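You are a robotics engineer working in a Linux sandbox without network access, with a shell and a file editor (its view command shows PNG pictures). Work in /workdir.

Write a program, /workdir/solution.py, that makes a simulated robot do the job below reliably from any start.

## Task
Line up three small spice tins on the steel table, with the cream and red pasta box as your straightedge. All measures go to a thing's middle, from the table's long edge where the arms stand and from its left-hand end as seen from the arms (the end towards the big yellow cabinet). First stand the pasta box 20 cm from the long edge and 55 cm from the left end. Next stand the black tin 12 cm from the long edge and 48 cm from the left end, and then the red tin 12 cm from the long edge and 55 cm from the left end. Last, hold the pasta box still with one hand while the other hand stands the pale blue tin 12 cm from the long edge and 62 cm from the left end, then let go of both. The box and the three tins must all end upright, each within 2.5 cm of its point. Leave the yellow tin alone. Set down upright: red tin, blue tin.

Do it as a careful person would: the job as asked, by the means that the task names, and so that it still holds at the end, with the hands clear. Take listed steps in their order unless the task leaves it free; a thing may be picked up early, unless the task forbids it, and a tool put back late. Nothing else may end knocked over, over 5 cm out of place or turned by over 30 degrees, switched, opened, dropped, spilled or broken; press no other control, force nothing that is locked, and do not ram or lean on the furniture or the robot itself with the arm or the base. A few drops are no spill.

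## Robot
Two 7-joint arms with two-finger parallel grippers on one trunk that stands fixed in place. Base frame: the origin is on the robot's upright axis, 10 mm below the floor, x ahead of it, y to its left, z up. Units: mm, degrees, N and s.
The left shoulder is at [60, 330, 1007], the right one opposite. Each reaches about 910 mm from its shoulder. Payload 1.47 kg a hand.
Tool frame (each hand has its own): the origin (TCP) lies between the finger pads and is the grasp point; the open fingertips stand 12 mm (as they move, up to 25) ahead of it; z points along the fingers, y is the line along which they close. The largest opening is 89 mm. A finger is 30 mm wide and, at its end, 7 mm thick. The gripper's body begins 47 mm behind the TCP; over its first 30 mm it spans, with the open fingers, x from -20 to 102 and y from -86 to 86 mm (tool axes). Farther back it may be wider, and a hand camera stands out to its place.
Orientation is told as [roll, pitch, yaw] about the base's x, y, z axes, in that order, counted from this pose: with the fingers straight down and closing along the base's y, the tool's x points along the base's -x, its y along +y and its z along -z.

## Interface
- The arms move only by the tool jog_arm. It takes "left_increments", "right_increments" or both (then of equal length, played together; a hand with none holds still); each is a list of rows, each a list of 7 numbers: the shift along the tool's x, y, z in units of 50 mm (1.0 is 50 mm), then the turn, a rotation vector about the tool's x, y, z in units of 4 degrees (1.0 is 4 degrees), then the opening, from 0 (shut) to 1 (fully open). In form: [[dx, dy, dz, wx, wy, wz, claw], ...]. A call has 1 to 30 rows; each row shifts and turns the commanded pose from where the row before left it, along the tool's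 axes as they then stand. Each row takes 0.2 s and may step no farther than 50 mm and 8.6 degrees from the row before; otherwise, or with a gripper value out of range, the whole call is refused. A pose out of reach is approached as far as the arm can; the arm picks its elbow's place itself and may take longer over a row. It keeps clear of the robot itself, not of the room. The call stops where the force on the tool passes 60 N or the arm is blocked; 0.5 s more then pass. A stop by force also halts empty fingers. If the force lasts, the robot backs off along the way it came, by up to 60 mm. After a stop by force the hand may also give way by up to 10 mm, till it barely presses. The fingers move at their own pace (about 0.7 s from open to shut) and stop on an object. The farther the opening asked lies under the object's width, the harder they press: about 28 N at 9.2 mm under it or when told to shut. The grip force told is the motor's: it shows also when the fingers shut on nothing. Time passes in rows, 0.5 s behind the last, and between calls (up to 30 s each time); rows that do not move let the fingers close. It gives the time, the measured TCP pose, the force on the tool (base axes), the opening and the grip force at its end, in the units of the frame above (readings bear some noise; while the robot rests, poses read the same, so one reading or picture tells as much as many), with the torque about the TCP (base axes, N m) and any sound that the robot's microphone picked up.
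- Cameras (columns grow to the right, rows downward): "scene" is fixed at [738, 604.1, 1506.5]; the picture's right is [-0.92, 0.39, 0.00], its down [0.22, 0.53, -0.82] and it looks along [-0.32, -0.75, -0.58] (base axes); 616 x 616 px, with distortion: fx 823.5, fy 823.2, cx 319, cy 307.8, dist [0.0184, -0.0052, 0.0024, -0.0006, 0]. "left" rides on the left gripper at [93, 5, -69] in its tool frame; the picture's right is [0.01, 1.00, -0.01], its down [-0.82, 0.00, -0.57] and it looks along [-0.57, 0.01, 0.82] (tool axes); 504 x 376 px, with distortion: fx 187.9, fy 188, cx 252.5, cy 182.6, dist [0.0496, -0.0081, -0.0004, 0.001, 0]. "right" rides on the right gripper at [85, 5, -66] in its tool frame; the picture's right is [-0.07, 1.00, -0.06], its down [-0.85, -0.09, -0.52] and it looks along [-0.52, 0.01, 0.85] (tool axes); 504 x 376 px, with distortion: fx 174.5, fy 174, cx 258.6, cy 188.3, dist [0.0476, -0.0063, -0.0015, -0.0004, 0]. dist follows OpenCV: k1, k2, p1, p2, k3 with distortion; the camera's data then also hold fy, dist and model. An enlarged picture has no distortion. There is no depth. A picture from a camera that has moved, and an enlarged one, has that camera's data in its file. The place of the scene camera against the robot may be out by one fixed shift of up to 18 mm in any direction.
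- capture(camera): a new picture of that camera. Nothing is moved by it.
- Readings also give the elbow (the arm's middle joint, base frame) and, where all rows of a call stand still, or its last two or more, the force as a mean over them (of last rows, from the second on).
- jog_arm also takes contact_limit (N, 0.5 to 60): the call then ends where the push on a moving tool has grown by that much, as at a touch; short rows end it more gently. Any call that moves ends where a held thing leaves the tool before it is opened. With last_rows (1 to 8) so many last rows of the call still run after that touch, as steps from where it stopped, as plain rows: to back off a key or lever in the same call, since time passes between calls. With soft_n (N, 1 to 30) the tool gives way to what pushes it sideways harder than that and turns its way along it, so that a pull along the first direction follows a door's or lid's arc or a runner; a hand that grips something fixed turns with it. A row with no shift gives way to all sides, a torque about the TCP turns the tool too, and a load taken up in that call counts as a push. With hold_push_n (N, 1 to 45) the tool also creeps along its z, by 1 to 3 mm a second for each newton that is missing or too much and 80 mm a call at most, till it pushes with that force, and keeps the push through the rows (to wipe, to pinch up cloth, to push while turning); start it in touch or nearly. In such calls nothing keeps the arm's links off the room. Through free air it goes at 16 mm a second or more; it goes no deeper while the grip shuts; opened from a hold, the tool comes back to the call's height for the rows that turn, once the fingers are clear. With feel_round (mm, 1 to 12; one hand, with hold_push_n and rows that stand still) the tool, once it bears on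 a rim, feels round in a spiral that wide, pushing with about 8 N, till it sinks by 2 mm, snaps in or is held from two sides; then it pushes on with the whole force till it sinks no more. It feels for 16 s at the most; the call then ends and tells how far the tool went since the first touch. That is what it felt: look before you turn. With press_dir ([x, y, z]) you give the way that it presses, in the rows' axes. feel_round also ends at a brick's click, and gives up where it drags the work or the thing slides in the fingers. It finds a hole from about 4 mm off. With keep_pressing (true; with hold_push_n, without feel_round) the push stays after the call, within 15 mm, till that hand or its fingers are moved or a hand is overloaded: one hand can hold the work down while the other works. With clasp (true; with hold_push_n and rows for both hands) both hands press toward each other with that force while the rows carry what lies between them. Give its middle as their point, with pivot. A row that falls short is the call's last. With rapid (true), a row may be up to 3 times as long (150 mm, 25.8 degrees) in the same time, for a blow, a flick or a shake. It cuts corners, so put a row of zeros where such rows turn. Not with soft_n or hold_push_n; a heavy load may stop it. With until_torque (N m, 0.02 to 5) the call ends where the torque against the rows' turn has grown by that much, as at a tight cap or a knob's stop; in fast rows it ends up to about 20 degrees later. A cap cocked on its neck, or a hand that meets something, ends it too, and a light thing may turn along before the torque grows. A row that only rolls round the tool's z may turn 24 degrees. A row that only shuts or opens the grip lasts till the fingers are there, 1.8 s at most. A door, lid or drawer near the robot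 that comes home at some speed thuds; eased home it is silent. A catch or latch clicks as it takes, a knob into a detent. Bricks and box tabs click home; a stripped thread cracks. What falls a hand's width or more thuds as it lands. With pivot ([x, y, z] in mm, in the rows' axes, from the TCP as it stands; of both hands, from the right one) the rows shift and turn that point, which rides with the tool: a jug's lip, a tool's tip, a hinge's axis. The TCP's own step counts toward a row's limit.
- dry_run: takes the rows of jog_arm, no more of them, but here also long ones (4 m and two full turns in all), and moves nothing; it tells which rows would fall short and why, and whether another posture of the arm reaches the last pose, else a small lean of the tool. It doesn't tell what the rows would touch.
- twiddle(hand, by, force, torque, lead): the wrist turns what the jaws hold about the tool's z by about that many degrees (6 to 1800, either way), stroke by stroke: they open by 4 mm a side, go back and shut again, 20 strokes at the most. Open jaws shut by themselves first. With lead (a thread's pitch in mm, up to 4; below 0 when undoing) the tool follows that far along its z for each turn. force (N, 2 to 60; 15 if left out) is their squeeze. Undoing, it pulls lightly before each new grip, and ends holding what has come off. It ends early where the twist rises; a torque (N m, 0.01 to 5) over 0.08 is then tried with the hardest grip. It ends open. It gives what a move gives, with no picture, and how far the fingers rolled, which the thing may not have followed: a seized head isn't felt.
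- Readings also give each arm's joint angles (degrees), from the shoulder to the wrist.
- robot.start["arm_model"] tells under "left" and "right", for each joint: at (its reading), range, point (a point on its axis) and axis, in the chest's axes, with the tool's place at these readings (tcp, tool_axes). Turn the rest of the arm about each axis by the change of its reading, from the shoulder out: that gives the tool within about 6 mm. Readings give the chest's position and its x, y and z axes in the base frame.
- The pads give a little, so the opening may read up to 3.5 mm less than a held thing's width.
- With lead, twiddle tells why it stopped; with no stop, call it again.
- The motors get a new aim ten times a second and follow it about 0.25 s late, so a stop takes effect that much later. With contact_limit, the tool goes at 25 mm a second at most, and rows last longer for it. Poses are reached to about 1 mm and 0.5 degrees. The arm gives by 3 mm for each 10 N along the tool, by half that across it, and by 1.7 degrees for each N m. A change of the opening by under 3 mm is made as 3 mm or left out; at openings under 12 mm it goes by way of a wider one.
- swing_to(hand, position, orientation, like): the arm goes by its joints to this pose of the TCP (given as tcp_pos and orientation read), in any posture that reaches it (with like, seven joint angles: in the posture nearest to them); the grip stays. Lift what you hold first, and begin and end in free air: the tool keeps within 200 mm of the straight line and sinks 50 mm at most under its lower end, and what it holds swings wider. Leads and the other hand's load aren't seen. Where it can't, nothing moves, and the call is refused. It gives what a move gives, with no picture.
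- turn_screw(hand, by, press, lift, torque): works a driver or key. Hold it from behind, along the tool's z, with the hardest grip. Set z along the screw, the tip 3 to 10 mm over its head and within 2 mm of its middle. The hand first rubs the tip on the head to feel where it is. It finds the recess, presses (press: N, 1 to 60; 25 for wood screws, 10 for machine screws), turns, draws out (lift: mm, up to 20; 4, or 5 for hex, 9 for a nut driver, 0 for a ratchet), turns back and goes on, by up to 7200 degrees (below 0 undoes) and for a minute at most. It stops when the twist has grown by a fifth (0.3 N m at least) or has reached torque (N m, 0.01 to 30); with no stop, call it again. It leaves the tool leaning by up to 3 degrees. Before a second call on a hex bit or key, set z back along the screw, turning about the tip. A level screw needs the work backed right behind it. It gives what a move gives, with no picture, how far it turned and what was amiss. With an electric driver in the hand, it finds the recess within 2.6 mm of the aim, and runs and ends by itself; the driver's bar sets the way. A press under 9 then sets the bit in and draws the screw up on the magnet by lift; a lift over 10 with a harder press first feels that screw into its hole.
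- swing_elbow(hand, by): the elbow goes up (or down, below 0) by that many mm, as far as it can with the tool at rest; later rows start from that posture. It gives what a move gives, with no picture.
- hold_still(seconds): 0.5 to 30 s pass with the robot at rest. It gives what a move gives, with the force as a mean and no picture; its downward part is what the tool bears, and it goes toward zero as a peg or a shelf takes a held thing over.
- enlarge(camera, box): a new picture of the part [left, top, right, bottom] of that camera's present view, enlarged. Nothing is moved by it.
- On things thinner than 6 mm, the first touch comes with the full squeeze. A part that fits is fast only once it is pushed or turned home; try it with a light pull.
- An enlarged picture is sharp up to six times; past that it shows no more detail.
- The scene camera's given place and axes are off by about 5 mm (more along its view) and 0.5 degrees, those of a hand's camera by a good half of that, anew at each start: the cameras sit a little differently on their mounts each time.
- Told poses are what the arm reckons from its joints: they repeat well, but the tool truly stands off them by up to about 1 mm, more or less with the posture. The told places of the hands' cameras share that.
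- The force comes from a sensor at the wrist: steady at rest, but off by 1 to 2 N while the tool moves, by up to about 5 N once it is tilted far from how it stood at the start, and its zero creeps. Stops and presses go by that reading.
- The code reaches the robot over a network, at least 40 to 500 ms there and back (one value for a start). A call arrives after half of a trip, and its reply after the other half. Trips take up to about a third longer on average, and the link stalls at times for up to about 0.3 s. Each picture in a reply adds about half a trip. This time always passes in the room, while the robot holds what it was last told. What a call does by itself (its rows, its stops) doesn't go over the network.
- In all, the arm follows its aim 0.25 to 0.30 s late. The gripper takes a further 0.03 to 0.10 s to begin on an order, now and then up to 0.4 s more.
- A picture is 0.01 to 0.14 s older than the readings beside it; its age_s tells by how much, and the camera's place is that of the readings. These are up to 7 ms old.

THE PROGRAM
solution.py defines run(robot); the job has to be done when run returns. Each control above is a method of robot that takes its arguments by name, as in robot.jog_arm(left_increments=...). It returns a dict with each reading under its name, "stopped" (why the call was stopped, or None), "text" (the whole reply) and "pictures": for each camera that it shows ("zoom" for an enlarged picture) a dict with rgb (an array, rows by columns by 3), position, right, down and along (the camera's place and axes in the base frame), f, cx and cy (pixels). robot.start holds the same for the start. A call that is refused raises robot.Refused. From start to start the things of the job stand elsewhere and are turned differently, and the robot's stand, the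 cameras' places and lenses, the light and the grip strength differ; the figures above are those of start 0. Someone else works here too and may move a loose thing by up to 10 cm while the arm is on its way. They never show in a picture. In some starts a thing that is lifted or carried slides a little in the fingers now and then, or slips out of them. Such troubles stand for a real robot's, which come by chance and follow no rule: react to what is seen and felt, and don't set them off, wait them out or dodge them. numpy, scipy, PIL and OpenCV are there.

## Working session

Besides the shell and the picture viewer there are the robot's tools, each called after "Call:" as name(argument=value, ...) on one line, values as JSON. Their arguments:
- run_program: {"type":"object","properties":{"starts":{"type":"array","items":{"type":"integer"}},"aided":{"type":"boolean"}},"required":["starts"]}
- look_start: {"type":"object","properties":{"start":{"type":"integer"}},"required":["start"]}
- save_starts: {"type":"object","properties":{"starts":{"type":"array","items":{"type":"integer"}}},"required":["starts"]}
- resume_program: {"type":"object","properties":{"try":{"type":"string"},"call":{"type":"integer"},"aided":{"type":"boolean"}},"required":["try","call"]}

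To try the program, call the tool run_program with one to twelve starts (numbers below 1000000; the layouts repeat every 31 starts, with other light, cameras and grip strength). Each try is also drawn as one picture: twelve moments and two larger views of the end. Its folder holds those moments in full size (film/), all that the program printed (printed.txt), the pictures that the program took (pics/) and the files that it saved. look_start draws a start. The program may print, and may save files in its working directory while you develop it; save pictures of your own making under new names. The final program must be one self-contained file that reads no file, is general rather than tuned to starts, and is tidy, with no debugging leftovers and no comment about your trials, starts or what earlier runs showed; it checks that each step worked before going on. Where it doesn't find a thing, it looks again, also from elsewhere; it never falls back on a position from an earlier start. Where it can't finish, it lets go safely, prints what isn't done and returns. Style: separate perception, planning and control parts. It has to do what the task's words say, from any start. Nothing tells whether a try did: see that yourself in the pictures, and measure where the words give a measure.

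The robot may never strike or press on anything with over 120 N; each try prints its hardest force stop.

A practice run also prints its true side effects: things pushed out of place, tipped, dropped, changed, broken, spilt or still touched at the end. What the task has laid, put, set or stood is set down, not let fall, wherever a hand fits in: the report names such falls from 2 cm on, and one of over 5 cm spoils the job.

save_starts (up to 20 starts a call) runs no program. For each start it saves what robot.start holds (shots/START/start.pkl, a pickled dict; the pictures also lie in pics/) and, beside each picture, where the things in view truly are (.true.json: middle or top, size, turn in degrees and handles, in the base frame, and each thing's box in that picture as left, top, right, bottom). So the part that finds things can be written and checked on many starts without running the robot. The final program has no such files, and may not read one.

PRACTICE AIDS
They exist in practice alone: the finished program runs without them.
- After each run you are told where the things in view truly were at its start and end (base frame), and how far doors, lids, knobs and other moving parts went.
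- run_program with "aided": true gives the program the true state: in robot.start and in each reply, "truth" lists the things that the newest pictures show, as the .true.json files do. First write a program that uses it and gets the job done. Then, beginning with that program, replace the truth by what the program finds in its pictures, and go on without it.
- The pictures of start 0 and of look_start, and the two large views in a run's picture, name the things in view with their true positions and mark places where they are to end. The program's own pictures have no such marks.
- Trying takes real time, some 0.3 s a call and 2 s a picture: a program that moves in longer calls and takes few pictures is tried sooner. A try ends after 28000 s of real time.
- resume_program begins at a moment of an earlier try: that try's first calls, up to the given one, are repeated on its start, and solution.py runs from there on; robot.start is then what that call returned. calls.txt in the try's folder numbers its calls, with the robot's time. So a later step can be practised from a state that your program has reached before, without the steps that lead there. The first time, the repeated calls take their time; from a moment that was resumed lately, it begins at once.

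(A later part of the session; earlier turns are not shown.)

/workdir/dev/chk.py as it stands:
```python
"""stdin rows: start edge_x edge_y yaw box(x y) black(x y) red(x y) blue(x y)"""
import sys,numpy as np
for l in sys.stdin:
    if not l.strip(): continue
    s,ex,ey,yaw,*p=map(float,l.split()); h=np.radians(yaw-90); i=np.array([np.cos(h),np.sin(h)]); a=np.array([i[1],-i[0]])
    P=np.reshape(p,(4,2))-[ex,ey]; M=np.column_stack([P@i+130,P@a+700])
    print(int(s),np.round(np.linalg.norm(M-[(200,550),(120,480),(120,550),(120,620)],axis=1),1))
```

Call:
run_program(starts=[339,340,341,342,343,344,345,346,347,348,349,350])

```text
start 339: the program ran to its end; ended at 392 s after 229 calls; force stops 0; side effects: none; picture: runs/032_start339/film.png
truly, at the start (base frame, mm): pasta box middle [694.0, 115.0, 998.0], turned 85.0 degrees; sorting table edge top [509.0, -319.0, 905.0], turned 85.0 degrees; pepper tin middle [555.0, 151.0, 936.0], turned 120.0 degrees; chilli powder tin middle [440.0, -25.0, 936.0], turned -153.0 degrees; aniseed tin middle [545.0, -304.0, 936.0], turned -96.0 degrees; water bottle middle [549.0, 318.0, 1037.0], turned -88.0 degrees; milk carton middle [471.0, -482.0, 998.0], turned 54.0 degrees
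truly, at the end (base frame, mm): pasta box middle [591.0, -176.0, 998.0], turned 85.0 degrees; sorting table edge top [509.0, -319.0, 905.0], turned 85.0 degrees; pepper tin middle [517.0, -100.0, 936.0], turned 127.0 degrees; chilli powder tin middle [513.0, -169.0, 936.0], turned -146.0 degrees; aniseed tin middle [508.0, -237.0, 936.0], turned -82.0 degrees; milk carton middle [471.0, -482.0, 998.0], turned 54.0 degrees; water bottle middle [549.0, 318.0, 1037.0], turned -88.0 degrees

start 340: the program ran to its end; ended at 519 s after 264 calls; force stops 0; side effects: none; picture: runs/032_start340/film.png
truly, at the start (base frame, mm): pasta box middle [624.0, 68.0, 994.0], turned 89.0 degrees; sorting table edge top [557.0, -303.0, 904.0], turned 89.0 degrees; pepper tin middle [589.0, 202.0, 935.0], turned -83.0 degrees; chilli powder tin middle [473.0, 30.0, 935.0], turned -141.0 degrees; aniseed tin middle [599.0, -270.0, 935.0], turned -106.0 degrees; rice carton middle [526.0, -460.0, 990.0], turned -33.0 degrees
truly, at the end (base frame, mm): pasta box middle [632.0, -154.0, 994.0], turned 89.0 degrees; sorting table edge top [557.0, -303.0, 904.0], turned 89.0 degrees; pepper tin middle [554.0, -85.0, 935.0], turned -98.0 degrees; chilli powder tin middle [551.0, -153.0, 935.0], turned -170.0 degrees; aniseed tin middle [550.0, -220.0, 935.0], turned -116.0 degrees; rice carton middle [526.0, -460.0, 990.0], turned -33.0 degrees
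Looking again: the pale blue tin is not where it was

start 341: the program ran to its end; ended at 520 s after 297 calls; force stops 0; side effects: none; picture: runs/032_start341/film.png
truly, at the start (base frame, mm): pasta box middle [617.0, 168.0, 1008.0], turned 87.0 degrees; sorting table edge top [563.0, -302.0, 910.0], turned 87.0 degrees; pepper tin middle [545.0, 215.0, 941.0], turned 106.0 degrees; chilli powder tin middle [505.0, 84.0, 941.0], turned 77.0 degrees; aniseed tin middle [513.0, -307.0, 941.0], turned -78.0 degrees; passata bottle middle [502.0, -458.0, 1020.0], turned -123.0 degrees
truly, at the end (base frame, mm): pasta box middle [635.0, -145.0, 1008.0], turned 87.0 degrees; sorting table edge top [563.0, -302.0, 910.0], turned 87.0 degrees; pepper tin middle [565.0, -84.0, 941.0], turned 105.0 degrees; chilli powder tin middle [560.0, -153.0, 941.0], turned 82.0 degrees; aniseed tin middle [555.0, -225.0, 941.0], turned 155.0 degrees; passata bottle middle [502.0, -458.0, 1020.0], turned -123.0 degrees
Looking again: the pasta box slipped out of the fingers
Looking again: the red tin is not where it was

start 342: the program ran to its end; ended at 402 s after 221 calls; force stops 0; side effects: none; picture: runs/032_start342/film.png
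truly, at the start (base frame, mm): pasta box middle [679.0, 36.0, 992.0], turned 84.0 degrees; sorting table edge top [572.0, -336.0, 899.0], turned 84.0 degrees; pepper tin middle [654.0, 176.0, 930.0], turned 157.0 degrees; chilli powder tin middle [515.0, 22.0, 930.0], turned -28.0 degrees; aniseed tin middle [576.0, -332.0, 930.0], turned -44.0 degrees
truly, at the end (base frame, mm): pasta box middle [657.0, -193.0, 992.0], turned 84.0 degrees; sorting table edge top [572.0, -336.0, 899.0], turned 84.0 degrees; pepper tin middle [589.0, -118.0, 930.0], turned 135.0 degrees; chilli powder tin middle [579.0, -185.0, 930.0], turned -77.0 degrees; aniseed tin middle [570.0, -255.0, 930.0], turned -52.0 degrees

start 343: the program ran to its end; ended at 395 s after 228 calls; force stops 0; side effects: none; picture: runs/032_start343/film.png
truly, at the start (base frame, mm): pasta box middle [619.0, 158.0, 990.0], turned 88.0 degrees; sorting table edge top [563.0, -242.0, 900.0], turned 88.0 degrees; pepper tin middle [513.0, 203.0, 931.0], turned 35.0 degrees; chilli powder tin middle [485.0, 118.0, 931.0], turned -79.0 degrees; aniseed tin middle [501.0, -313.0, 931.0], turned -74.0 degrees; passata bottle middle [542.0, 399.0, 1010.0], turned 160.0 degrees; vinegar bottle middle [606.0, -437.0, 1020.0], turned 38.0 degrees
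truly, at the end (base frame, mm): pasta box middle [640.0, -92.0, 990.0], turned 88.0 degrees; sorting table edge top [563.0, -242.0, 900.0], turned 88.0 degrees; pepper tin middle [561.0, -23.0, 931.0], turned 13.0 degrees; chilli powder tin middle [560.0, -92.0, 931.0], turned -79.0 degrees; aniseed tin middle [559.0, -162.0, 931.0], turned -66.0 degrees; passata bottle middle [542.0, 399.0, 1010.0], turned 160.0 degrees; vinegar bottle middle [606.0, -437.0, 1020.0], turned 38.0 degrees; plum tomato middle [536.0, -596.0, 935.0], turned 130.0 degrees

start 344: the program ran to its end; ended at 414 s after 236 calls; force stops 0; side effects: none; picture: runs/032_start344/film.png
truly, at the start (base frame, mm): pasta box middle [735.0, 279.0, 990.0], turned 92.0 degrees; sorting table edge top [632.0, -239.0, 899.0], turned 92.0 degrees; pepper tin middle [606.0, 326.0, 930.0], turned -19.0 degrees; chilli powder tin middle [531.0, 173.0, 930.0], turned 158.0 degrees; aniseed tin middle [658.0, -232.0, 930.0], turned -76.0 degrees
truly, at the end (base frame, mm): pasta box middle [700.0, -86.0, 990.0], turned 92.0 degrees; sorting table edge top [632.0, -239.0, 899.0], turned 92.0 degrees; pepper tin middle [617.0, -21.0, 930.0], turned -42.0 degrees; chilli powder tin middle [619.0, -90.0, 930.0], turned 128.0 degrees; aniseed tin middle [621.0, -160.0, 930.0], turned -53.0 degrees; passata bottle middle [635.0, -401.0, 1009.0], turned -51.0 degrees

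start 345: the program ran to its end; ended at 494 s after 272 calls; force stops 0; side effects: none; picture: runs/032_start345/film.png
truly, at the start (base frame, mm): pasta box middle [782.0, 198.0, 998.0], turned 95.0 degrees; sorting table edge top [598.0, -214.0, 902.0], turned 95.0 degrees; pepper tin middle [632.0, 330.0, 933.0], turned -75.0 degrees; chilli powder tin middle [535.0, 134.0, 933.0], turned -15.0 degrees; aniseed tin middle [705.0, -209.0, 933.0], turned 120.0 degrees; vinegar bottle middle [655.0, 213.0, 1022.0], turned 162.0 degrees; passata bottle middle [556.0, -318.0, 1012.0], turned 121.0 degrees
truly, at the end (base frame, mm): pasta box middle [657.0, -56.0, 998.0], turned 95.0 degrees; sorting table edge top [598.0, -214.0, 902.0], turned 95.0 degrees; pepper tin middle [570.0, 2.0, 933.0], turned 0.0 degrees; chilli powder tin middle [575.0, -69.0, 933.0], turned -23.0 degrees; aniseed tin middle [580.0, -136.0, 933.0], turned 105.0 degrees; passata bottle middle [556.0, -318.0, 1012.0], turned 121.0 degrees

start 346: the program ran to its end; ended at 559 s after 321 calls; force stops 0; side effects: none; picture: runs/032_start346/film.png
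truly, at the start (base frame, mm): pasta box middle [674.0, 187.0, 980.0], turned 87.0 degrees; sorting table edge top [570.0, -296.0, 892.0], turned 87.0 degrees; pepper tin middle [564.0, 243.0, 923.0], turned -173.0 degrees; chilli powder tin middle [536.0, 159.0, 923.0], turned 166.0 degrees; aniseed tin middle [532.0, -295.0, 923.0], turned -146.0 degrees
truly, at the end (base frame, mm): pasta box middle [649.0, -149.0, 980.0], turned 87.0 degrees; sorting table edge top [570.0, -296.0, 892.0], turned 87.0 degrees; pepper tin middle [572.0, -77.0, 923.0], turned 165.0 degrees; chilli powder tin middle [568.0, -147.0, 923.0], turned 130.0 degrees; aniseed tin middle [565.0, -215.0, 923.0], turned -146.0 degrees
Looking again: the pasta box was held up on its way and set down

start 347: the program ran to its end; ended at 480 s after 267 calls; force stops 0; side effects: none; picture: runs/032_start347/film.png
truly, at the start (base frame, mm): pasta box middle [778.0, 190.0, 1003.0], turned 87.0 degrees; sorting table edge top [612.0, -257.0, 903.0], turned 87.0 degrees; pepper tin middle [617.0, 124.0, 934.0], turned -48.0 degrees; chilli powder tin middle [527.0, 75.0, 934.0], turned -9.0 degrees; aniseed tin middle [668.0, -243.0, 934.0], turned 109.0 degrees; vinegar bottle middle [528.0, -425.0, 1023.0], turned 78.0 degrees; passata bottle middle [581.0, 339.0, 1013.0], turned -68.0 degrees
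truly, at the end (base frame, mm): pasta box middle [691.0, -122.0, 1003.0], turned 87.0 degrees; sorting table edge top [612.0, -257.0, 903.0], turned 87.0 degrees; pepper tin middle [614.0, -39.0, 934.0], turned -49.0 degrees; chilli powder tin middle [611.0, -106.0, 934.0], turned -37.0 degrees; aniseed tin middle [607.0, -178.0, 934.0], turned 109.0 degrees; vinegar bottle middle [528.0, -425.0, 1023.0], turned 78.0 degrees; passata bottle middle [581.0, 339.0, 1013.0], turned -68.0 degrees

start 348: the program ran to its end; ended at 551 s after 276 calls; force stops 0; side effects: none; picture: runs/032_start348/film.png
truly, at the start (base frame, mm): pasta box middle [765.0, 109.0, 992.0], turned 84.0 degrees; sorting table edge top [593.0, -271.0, 896.0], turned 84.0 degrees; pepper tin middle [669.0, 131.0, 927.0], turned 59.0 degrees; chilli powder tin middle [521.0, 55.0, 927.0], turned 31.0 degrees; aniseed tin middle [615.0, -389.0, 927.0], turned -143.0 degrees
truly, at the end (base frame, mm): pasta box middle [678.0, -129.0, 992.0], turned 84.0 degrees; sorting table edge top [593.0, -271.0, 896.0], turned 84.0 degrees; pepper tin middle [604.0, -52.0, 927.0], turned 52.0 degrees; chilli powder tin middle [600.0, -122.0, 927.0], turned 31.0 degrees; aniseed tin middle [591.0, -192.0, 927.0], turned -8.0 degrees
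Looking again: the pale blue tin is not where it was

start 349: the program ran to its end; ended at 478 s after 252 calls; force stops 0; side effects: none; picture: runs/032_start349/film.png
truly, at the start (base frame, mm): pasta box middle [723.0, 141.0, 994.0], turned 91.0 degrees; sorting table edge top [615.0, -199.0, 900.0], turned 91.0 degrees; pepper tin middle [622.0, 161.0, 931.0], turned 44.0 degrees; chilli powder tin middle [527.0, 108.0, 931.0], turned 178.0 degrees; aniseed tin middle [647.0, -304.0, 931.0], turned -135.0 degrees
truly, at the end (base frame, mm): pasta box middle [682.0, -47.0, 994.0], turned 91.0 degrees; sorting table edge top [615.0, -199.0, 900.0], turned 91.0 degrees; pepper tin middle [601.0, 20.0, 931.0], turned 29.0 degrees; chilli powder tin middle [602.0, -48.0, 931.0], turned -100.0 degrees; aniseed tin middle [603.0, -119.0, 931.0], turned -128.0 degrees
Looking again: the red tin is not where it was

start 350: the program ran to its end; ended at 587 s after 312 calls; force stops 0; side effects: none; picture: runs/032_start350/film.png
truly, at the start (base frame, mm): pasta box middle [685.0, 147.0, 988.0], turned 90.0 degrees; sorting table edge top [533.0, -298.0, 900.0], turned 90.0 degrees; pepper tin middle [528.0, 166.0, 931.0], turned -83.0 degrees; chilli powder tin middle [468.0, 55.0, 931.0], turned -43.0 degrees; aniseed tin middle [600.0, -350.0, 931.0], turned 70.0 degrees; passata bottle middle [606.0, 335.0, 1010.0], turned -99.0 degrees
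truly, at the end (base frame, mm): pasta box middle [604.0, -149.0, 988.0], turned 90.0 degrees; sorting table edge top [533.0, -298.0, 900.0], turned 90.0 degrees; pepper tin middle [521.0, -78.0, 931.0], turned -80.0 degrees; chilli powder tin middle [523.0, -148.0, 931.0], turned -45.0 degrees; aniseed tin middle [525.0, -220.0, 931.0], turned 113.0 degrees; passata bottle middle [606.0, 335.0, 1010.0], turned -99.0 degrees
Looking again: the pasta box slipped out of the fingers
Looking again: the pale blue tin is not where it was
```

```bash
cd /workdir; python3 dev/chk.py <<'E'
339 509 -319 85 591 -176 517 -100 513 -169 508 -237
340 557 -303 89 632 -154 554 -85 551 -153 550 -220
341 563 -302 87 635 -145 565 -84 560 -153 555 -225
342 572 -336 84 657 -193 589 -118 579 -185 570 -255
343 563 -242 88 640 -92 561 -23 560 -92 559 -162
344 632 -239 92 700 -86 617 -21 619 -90 621 -160
345 598 -214 95 657 -56 570 2 575 -69 580 -136
346 570 -296 87 649 -149 572 -77 568 -147 565 -215
347 612 -257 87 691 -122 614 -39 611 -106 607 -178
348 593 -271 84 678 -129 604 -52 600 -122 591 -192
349 615 -199 91 682 -47 601 20 602 -48 603 -119
350 533 -298 90 604 -149 521 -78 523 -148 525 -220
E
```

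```text
339 [0.9 1.6 0.9 2.5]
340 [2.4 3.8 1.4 3.3]
341 [12.3  2.3  1.6  4.1]
342 [1.2 4.4 1.5 0.6]
343 [3.1 1.3 1.8 3.2]
344 [3.3 3.1 2.3 1.9]
345 [3.4 2.6 3.6 1.3]
346 [1.5 1.3 1.3 1. ]
347 [11.2  2.3  1.3  1.6]
348 [0.3 2.2 1.8 1.7]
349 [0.9 0.8 1.3 0.6]
350 [1.4 2.  0.  2.8]
```

Call:
run_program(starts=[351,352,353,354,355,356,357])

```text
start 351: the program ran to its end; ended at 414 s after 231 calls; force stops 0; side effects: none; picture: runs/033_start351/film.png
truly, at the start (base frame, mm): pasta box middle [752.0, 64.0, 990.0], turned 86.0 degrees; sorting table edge top [587.0, -269.0, 892.0], turned 86.0 degrees; pepper tin middle [705.0, 212.0, 922.0], turned 151.0 degrees; chilli powder tin middle [563.0, 61.0, 922.0], turned -97.0 degrees; aniseed tin middle [657.0, -310.0, 922.0], turned 33.0 degrees
truly, at the end (base frame, mm): pasta box middle [669.0, -122.0, 990.0], turned 84.0 degrees; sorting table edge top [587.0, -269.0, 892.0], turned 86.0 degrees; pepper tin middle [593.0, -51.0, 922.0], turned 107.0 degrees; chilli powder tin middle [587.0, -118.0, 922.0], turned -119.0 degrees; aniseed tin middle [583.0, -188.0, 922.0], turned 39.0 degrees

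start 352: the program ran to its end; ended at 500 s after 275 calls; force stops 0; side effects: none; picture: runs/033_start352/film.png
truly, at the start (base frame, mm): pasta box middle [652.0, 226.0, 1001.0], turned 91.0 degrees; sorting table edge top [539.0, -189.0, 909.0], turned 91.0 degrees; pepper tin middle [580.0, 349.0, 940.0], turned 42.0 degrees; chilli powder tin middle [499.0, 140.0, 940.0], turned 124.0 degrees; aniseed tin middle [628.0, -175.0, 940.0], turned 99.0 degrees; passata bottle middle [573.0, -349.0, 1019.0], turned -179.0 degrees
truly, at the end (base frame, mm): pasta box middle [608.0, -37.0, 1001.0], turned 91.0 degrees; sorting table edge top [539.0, -189.0, 909.0], turned 91.0 degrees; pepper tin middle [524.0, 27.0, 940.0], turned 18.0 degrees; chilli powder tin middle [526.0, -41.0, 940.0], turned 109.0 degrees; aniseed tin middle [524.0, -106.0, 940.0], turned 81.0 degrees; passata bottle middle [573.0, -349.0, 1019.0], turned -179.0 degrees; plum tomato middle [533.0, -544.0, 943.0], turned 133.0 degrees
Looking again: the pale blue tin is not where it was

start 353: the program ran to its end; ended at 410 s after 226 calls; force stops 0; side effects: none; picture: runs/033_start353/film.png
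truly, at the start (base frame, mm): pasta box middle [647.0, 256.0, 990.0], turned 93.0 degrees; sorting table edge top [573.0, -247.0, 893.0], turned 93.0 degrees; pepper tin middle [504.0, 128.0, 924.0], turned 79.0 degrees; chilli powder tin middle [483.0, 48.0, 924.0], turned -145.0 degrees; aniseed tin middle [641.0, -224.0, 924.0], turned -13.0 degrees; water bottle middle [681.0, -394.0, 1029.0], turned 91.0 degrees
truly, at the end (base frame, mm): pasta box middle [632.0, -101.0, 990.0], turned 93.0 degrees; sorting table edge top [573.0, -247.0, 893.0], turned 93.0 degrees; pepper tin middle [550.0, -30.0, 924.0], turned 34.0 degrees; chilli powder tin middle [555.0, -100.0, 924.0], turned -159.0 degrees; aniseed tin middle [560.0, -167.0, 924.0], turned -35.0 degrees

start 354: the program ran to its end; ended at 458 s after 256 calls; force stops 0; side effects: none; picture: runs/033_start354/film.png
truly, at the start (base frame, mm): pasta box middle [701.0, 94.0, 1001.0], turned 88.0 degrees; sorting table edge top [575.0, -311.0, 900.0], turned 88.0 degrees; pepper tin middle [610.0, 136.0, 931.0], turned -94.0 degrees; chilli powder tin middle [510.0, -61.0, 931.0], turned -97.0 degrees; aniseed tin middle [562.0, -362.0, 931.0], turned -108.0 degrees; water bottle middle [536.0, 280.0, 1040.0], turned -4.0 degrees
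truly, at the end (base frame, mm): pasta box middle [645.0, -162.0, 1001.0], turned 88.0 degrees; sorting table edge top [575.0, -311.0, 900.0], turned 88.0 degrees; pepper tin middle [572.0, -93.0, 931.0], turned -94.0 degrees; chilli powder tin middle [568.0, -163.0, 931.0], turned -107.0 degrees; aniseed tin middle [566.0, -232.0, 931.0], turned -112.0 degrees; water bottle middle [536.0, 280.0, 1040.0], turned -4.0 degrees; milk carton middle [694.0, -490.0, 1004.0], turned -36.0 degrees
Looking again: the pasta box slipped out of the fingers

start 355: the program ran to its end; ended at 448 s after 224 calls; force stops 0; side effects: none; picture: runs/033_start355/film.png
truly, at the start (base frame, mm): pasta box middle [684.0, 156.0, 987.0], turned 90.0 degrees; sorting table edge top [568.0, -238.0, 897.0], turned 90.0 degrees; pepper tin middle [601.0, 144.0, 928.0], turned -80.0 degrees; chilli powder tin middle [531.0, 121.0, 928.0], turned 90.0 degrees; aniseed tin middle [594.0, -306.0, 928.0], turned -71.0 degrees
truly, at the end (base frame, mm): pasta box middle [643.0, -80.0, 987.0], turned 87.0 degrees; sorting table edge top [568.0, -238.0, 897.0], turned 90.0 degrees; pepper tin middle [559.0, -20.0, 928.0], turned -29.0 degrees; chilli powder tin middle [561.0, -88.0, 928.0], turned 90.0 degrees; aniseed tin middle [558.0, -160.0, 928.0], turned -78.0 degrees

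start 356: the program ran to its end; ended at 438 s after 227 calls; force stops 0; side effects: none; picture: runs/033_start356/film.png
truly, at the start (base frame, mm): pasta box middle [622.0, 183.0, 985.0], turned 89.0 degrees; sorting table edge top [581.0, -262.0, 890.0], turned 89.0 degrees; pepper tin middle [529.0, 233.0, 921.0], turned -49.0 degrees; chilli powder tin middle [497.0, 42.0, 921.0], turned -9.0 degrees; aniseed tin middle [534.0, -319.0, 921.0], turned -65.0 degrees
truly, at the end (base frame, mm): pasta box middle [651.0, -115.0, 985.0], turned 89.0 degrees; sorting table edge top [581.0, -262.0, 890.0], turned 89.0 degrees; pepper tin middle [573.0, -45.0, 921.0], turned -72.0 degrees; chilli powder tin middle [572.0, -114.0, 921.0], turned -2.0 degrees; aniseed tin middle [571.0, -181.0, 921.0], turned -65.0 degrees

start 357: the program ran to its end; ended at 608 s after 314 calls; force stops 0; side effects: none; picture: runs/033_start357/film.png
truly, at the start (base frame, mm): pasta box middle [771.0, -11.0, 1007.0], turned 84.0 degrees; sorting table edge top [546.0, -342.0, 906.0], turned 84.0 degrees; pepper tin middle [655.0, -7.0, 937.0], turned 24.0 degrees; chilli powder tin middle [572.0, -21.0, 937.0], turned -124.0 degrees; aniseed tin middle [582.0, -479.0, 937.0], turned 119.0 degrees; milk carton middle [629.0, 257.0, 1006.0], turned -106.0 degrees
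truly, at the end (base frame, mm): pasta box middle [634.0, -199.0, 1007.0], turned 84.0 degrees; sorting table edge top [546.0, -342.0, 906.0], turned 84.0 degrees; pepper tin middle [561.0, -124.0, 937.0], turned 45.0 degrees; chilli powder tin middle [553.0, -190.0, 937.0], turned -132.0 degrees; aniseed tin middle [546.0, -262.0, 937.0], turned 156.0 degrees
```

View /workdir/runs/032_start345/film.png

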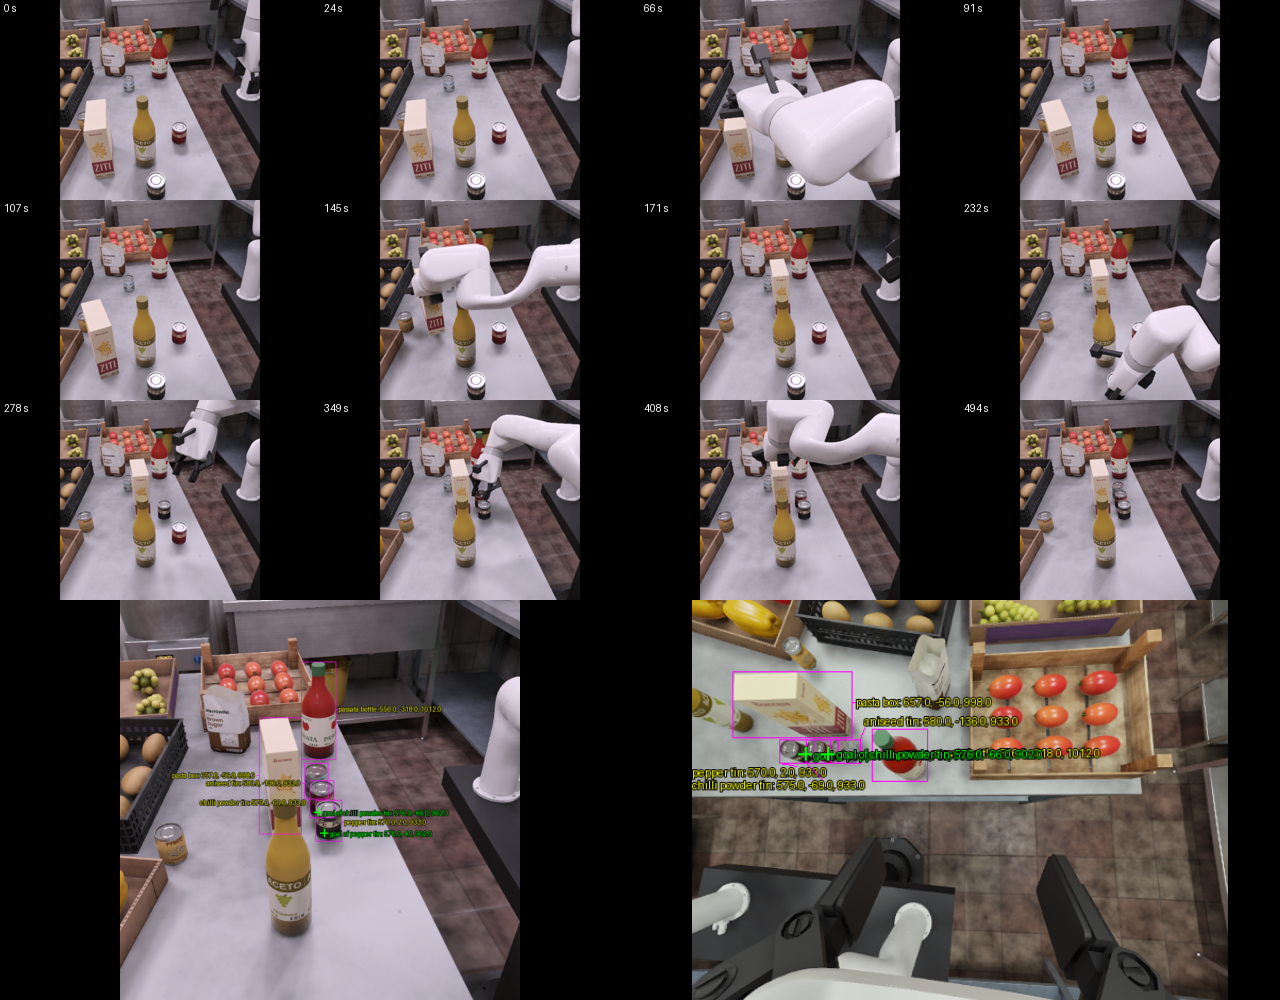

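```bash
cd /workdir; python3 dev/chk.py <<'E'
351 587 -269 86 669 -122 593 -51 587 -118 583 -188
352 539 -189 91 608 -37 524 27 526 -41 524 -106
353 573 -247 93 632 -101 550 -30 555 -100 560 -167
354 575 -311 88 645 -162 572 -93 568 -163 566 -232
355 568 -238 90 643 -80 559 -20 561 -88 558 -160
356 581 -262 89 651 -115 573 -45 572 -114 571 -181
357 546 -342 84 634 -199 561 -124 553 -190 546 -262
E
for k in "slipped out" "held up" "not where" "Not done" "Stopped"; do echo "$k: $(grep -l "$k" runs/03[123]_*/printed.txt | wc -l)"; done; cat runs/03[123]_*/printed.txt | sort | uniq -c; cmp solution.py runs/033_start357/solution.py && echo final-is-tested; grep -c "DBG\|open(" solution.py
```

```text
351 [2.8 2.3 0.8 0.6]
352 [1.8 4.  1.8 4.8]
353 [8.1 2.6 2.3 1.3]
354 [5.4 2.3 3.2 2.2]
355 [9.4 2.2 3.  2. ]
356 [3.1 3.6 2.7 1.6]
357 [2.9 2.7 2.2 1.7]
slipped out: 4
held up: 2
not where: 8
Not done: 0
Stopped: 0
      4 Looking again: the pale blue tin is not where it was
      4 Looking again: the pasta box slipped out of the fingers
      2 Looking again: the pasta box was held up on its way and set down
      4 Looking again: the red tin is not where it was
final-is-tested
0
```

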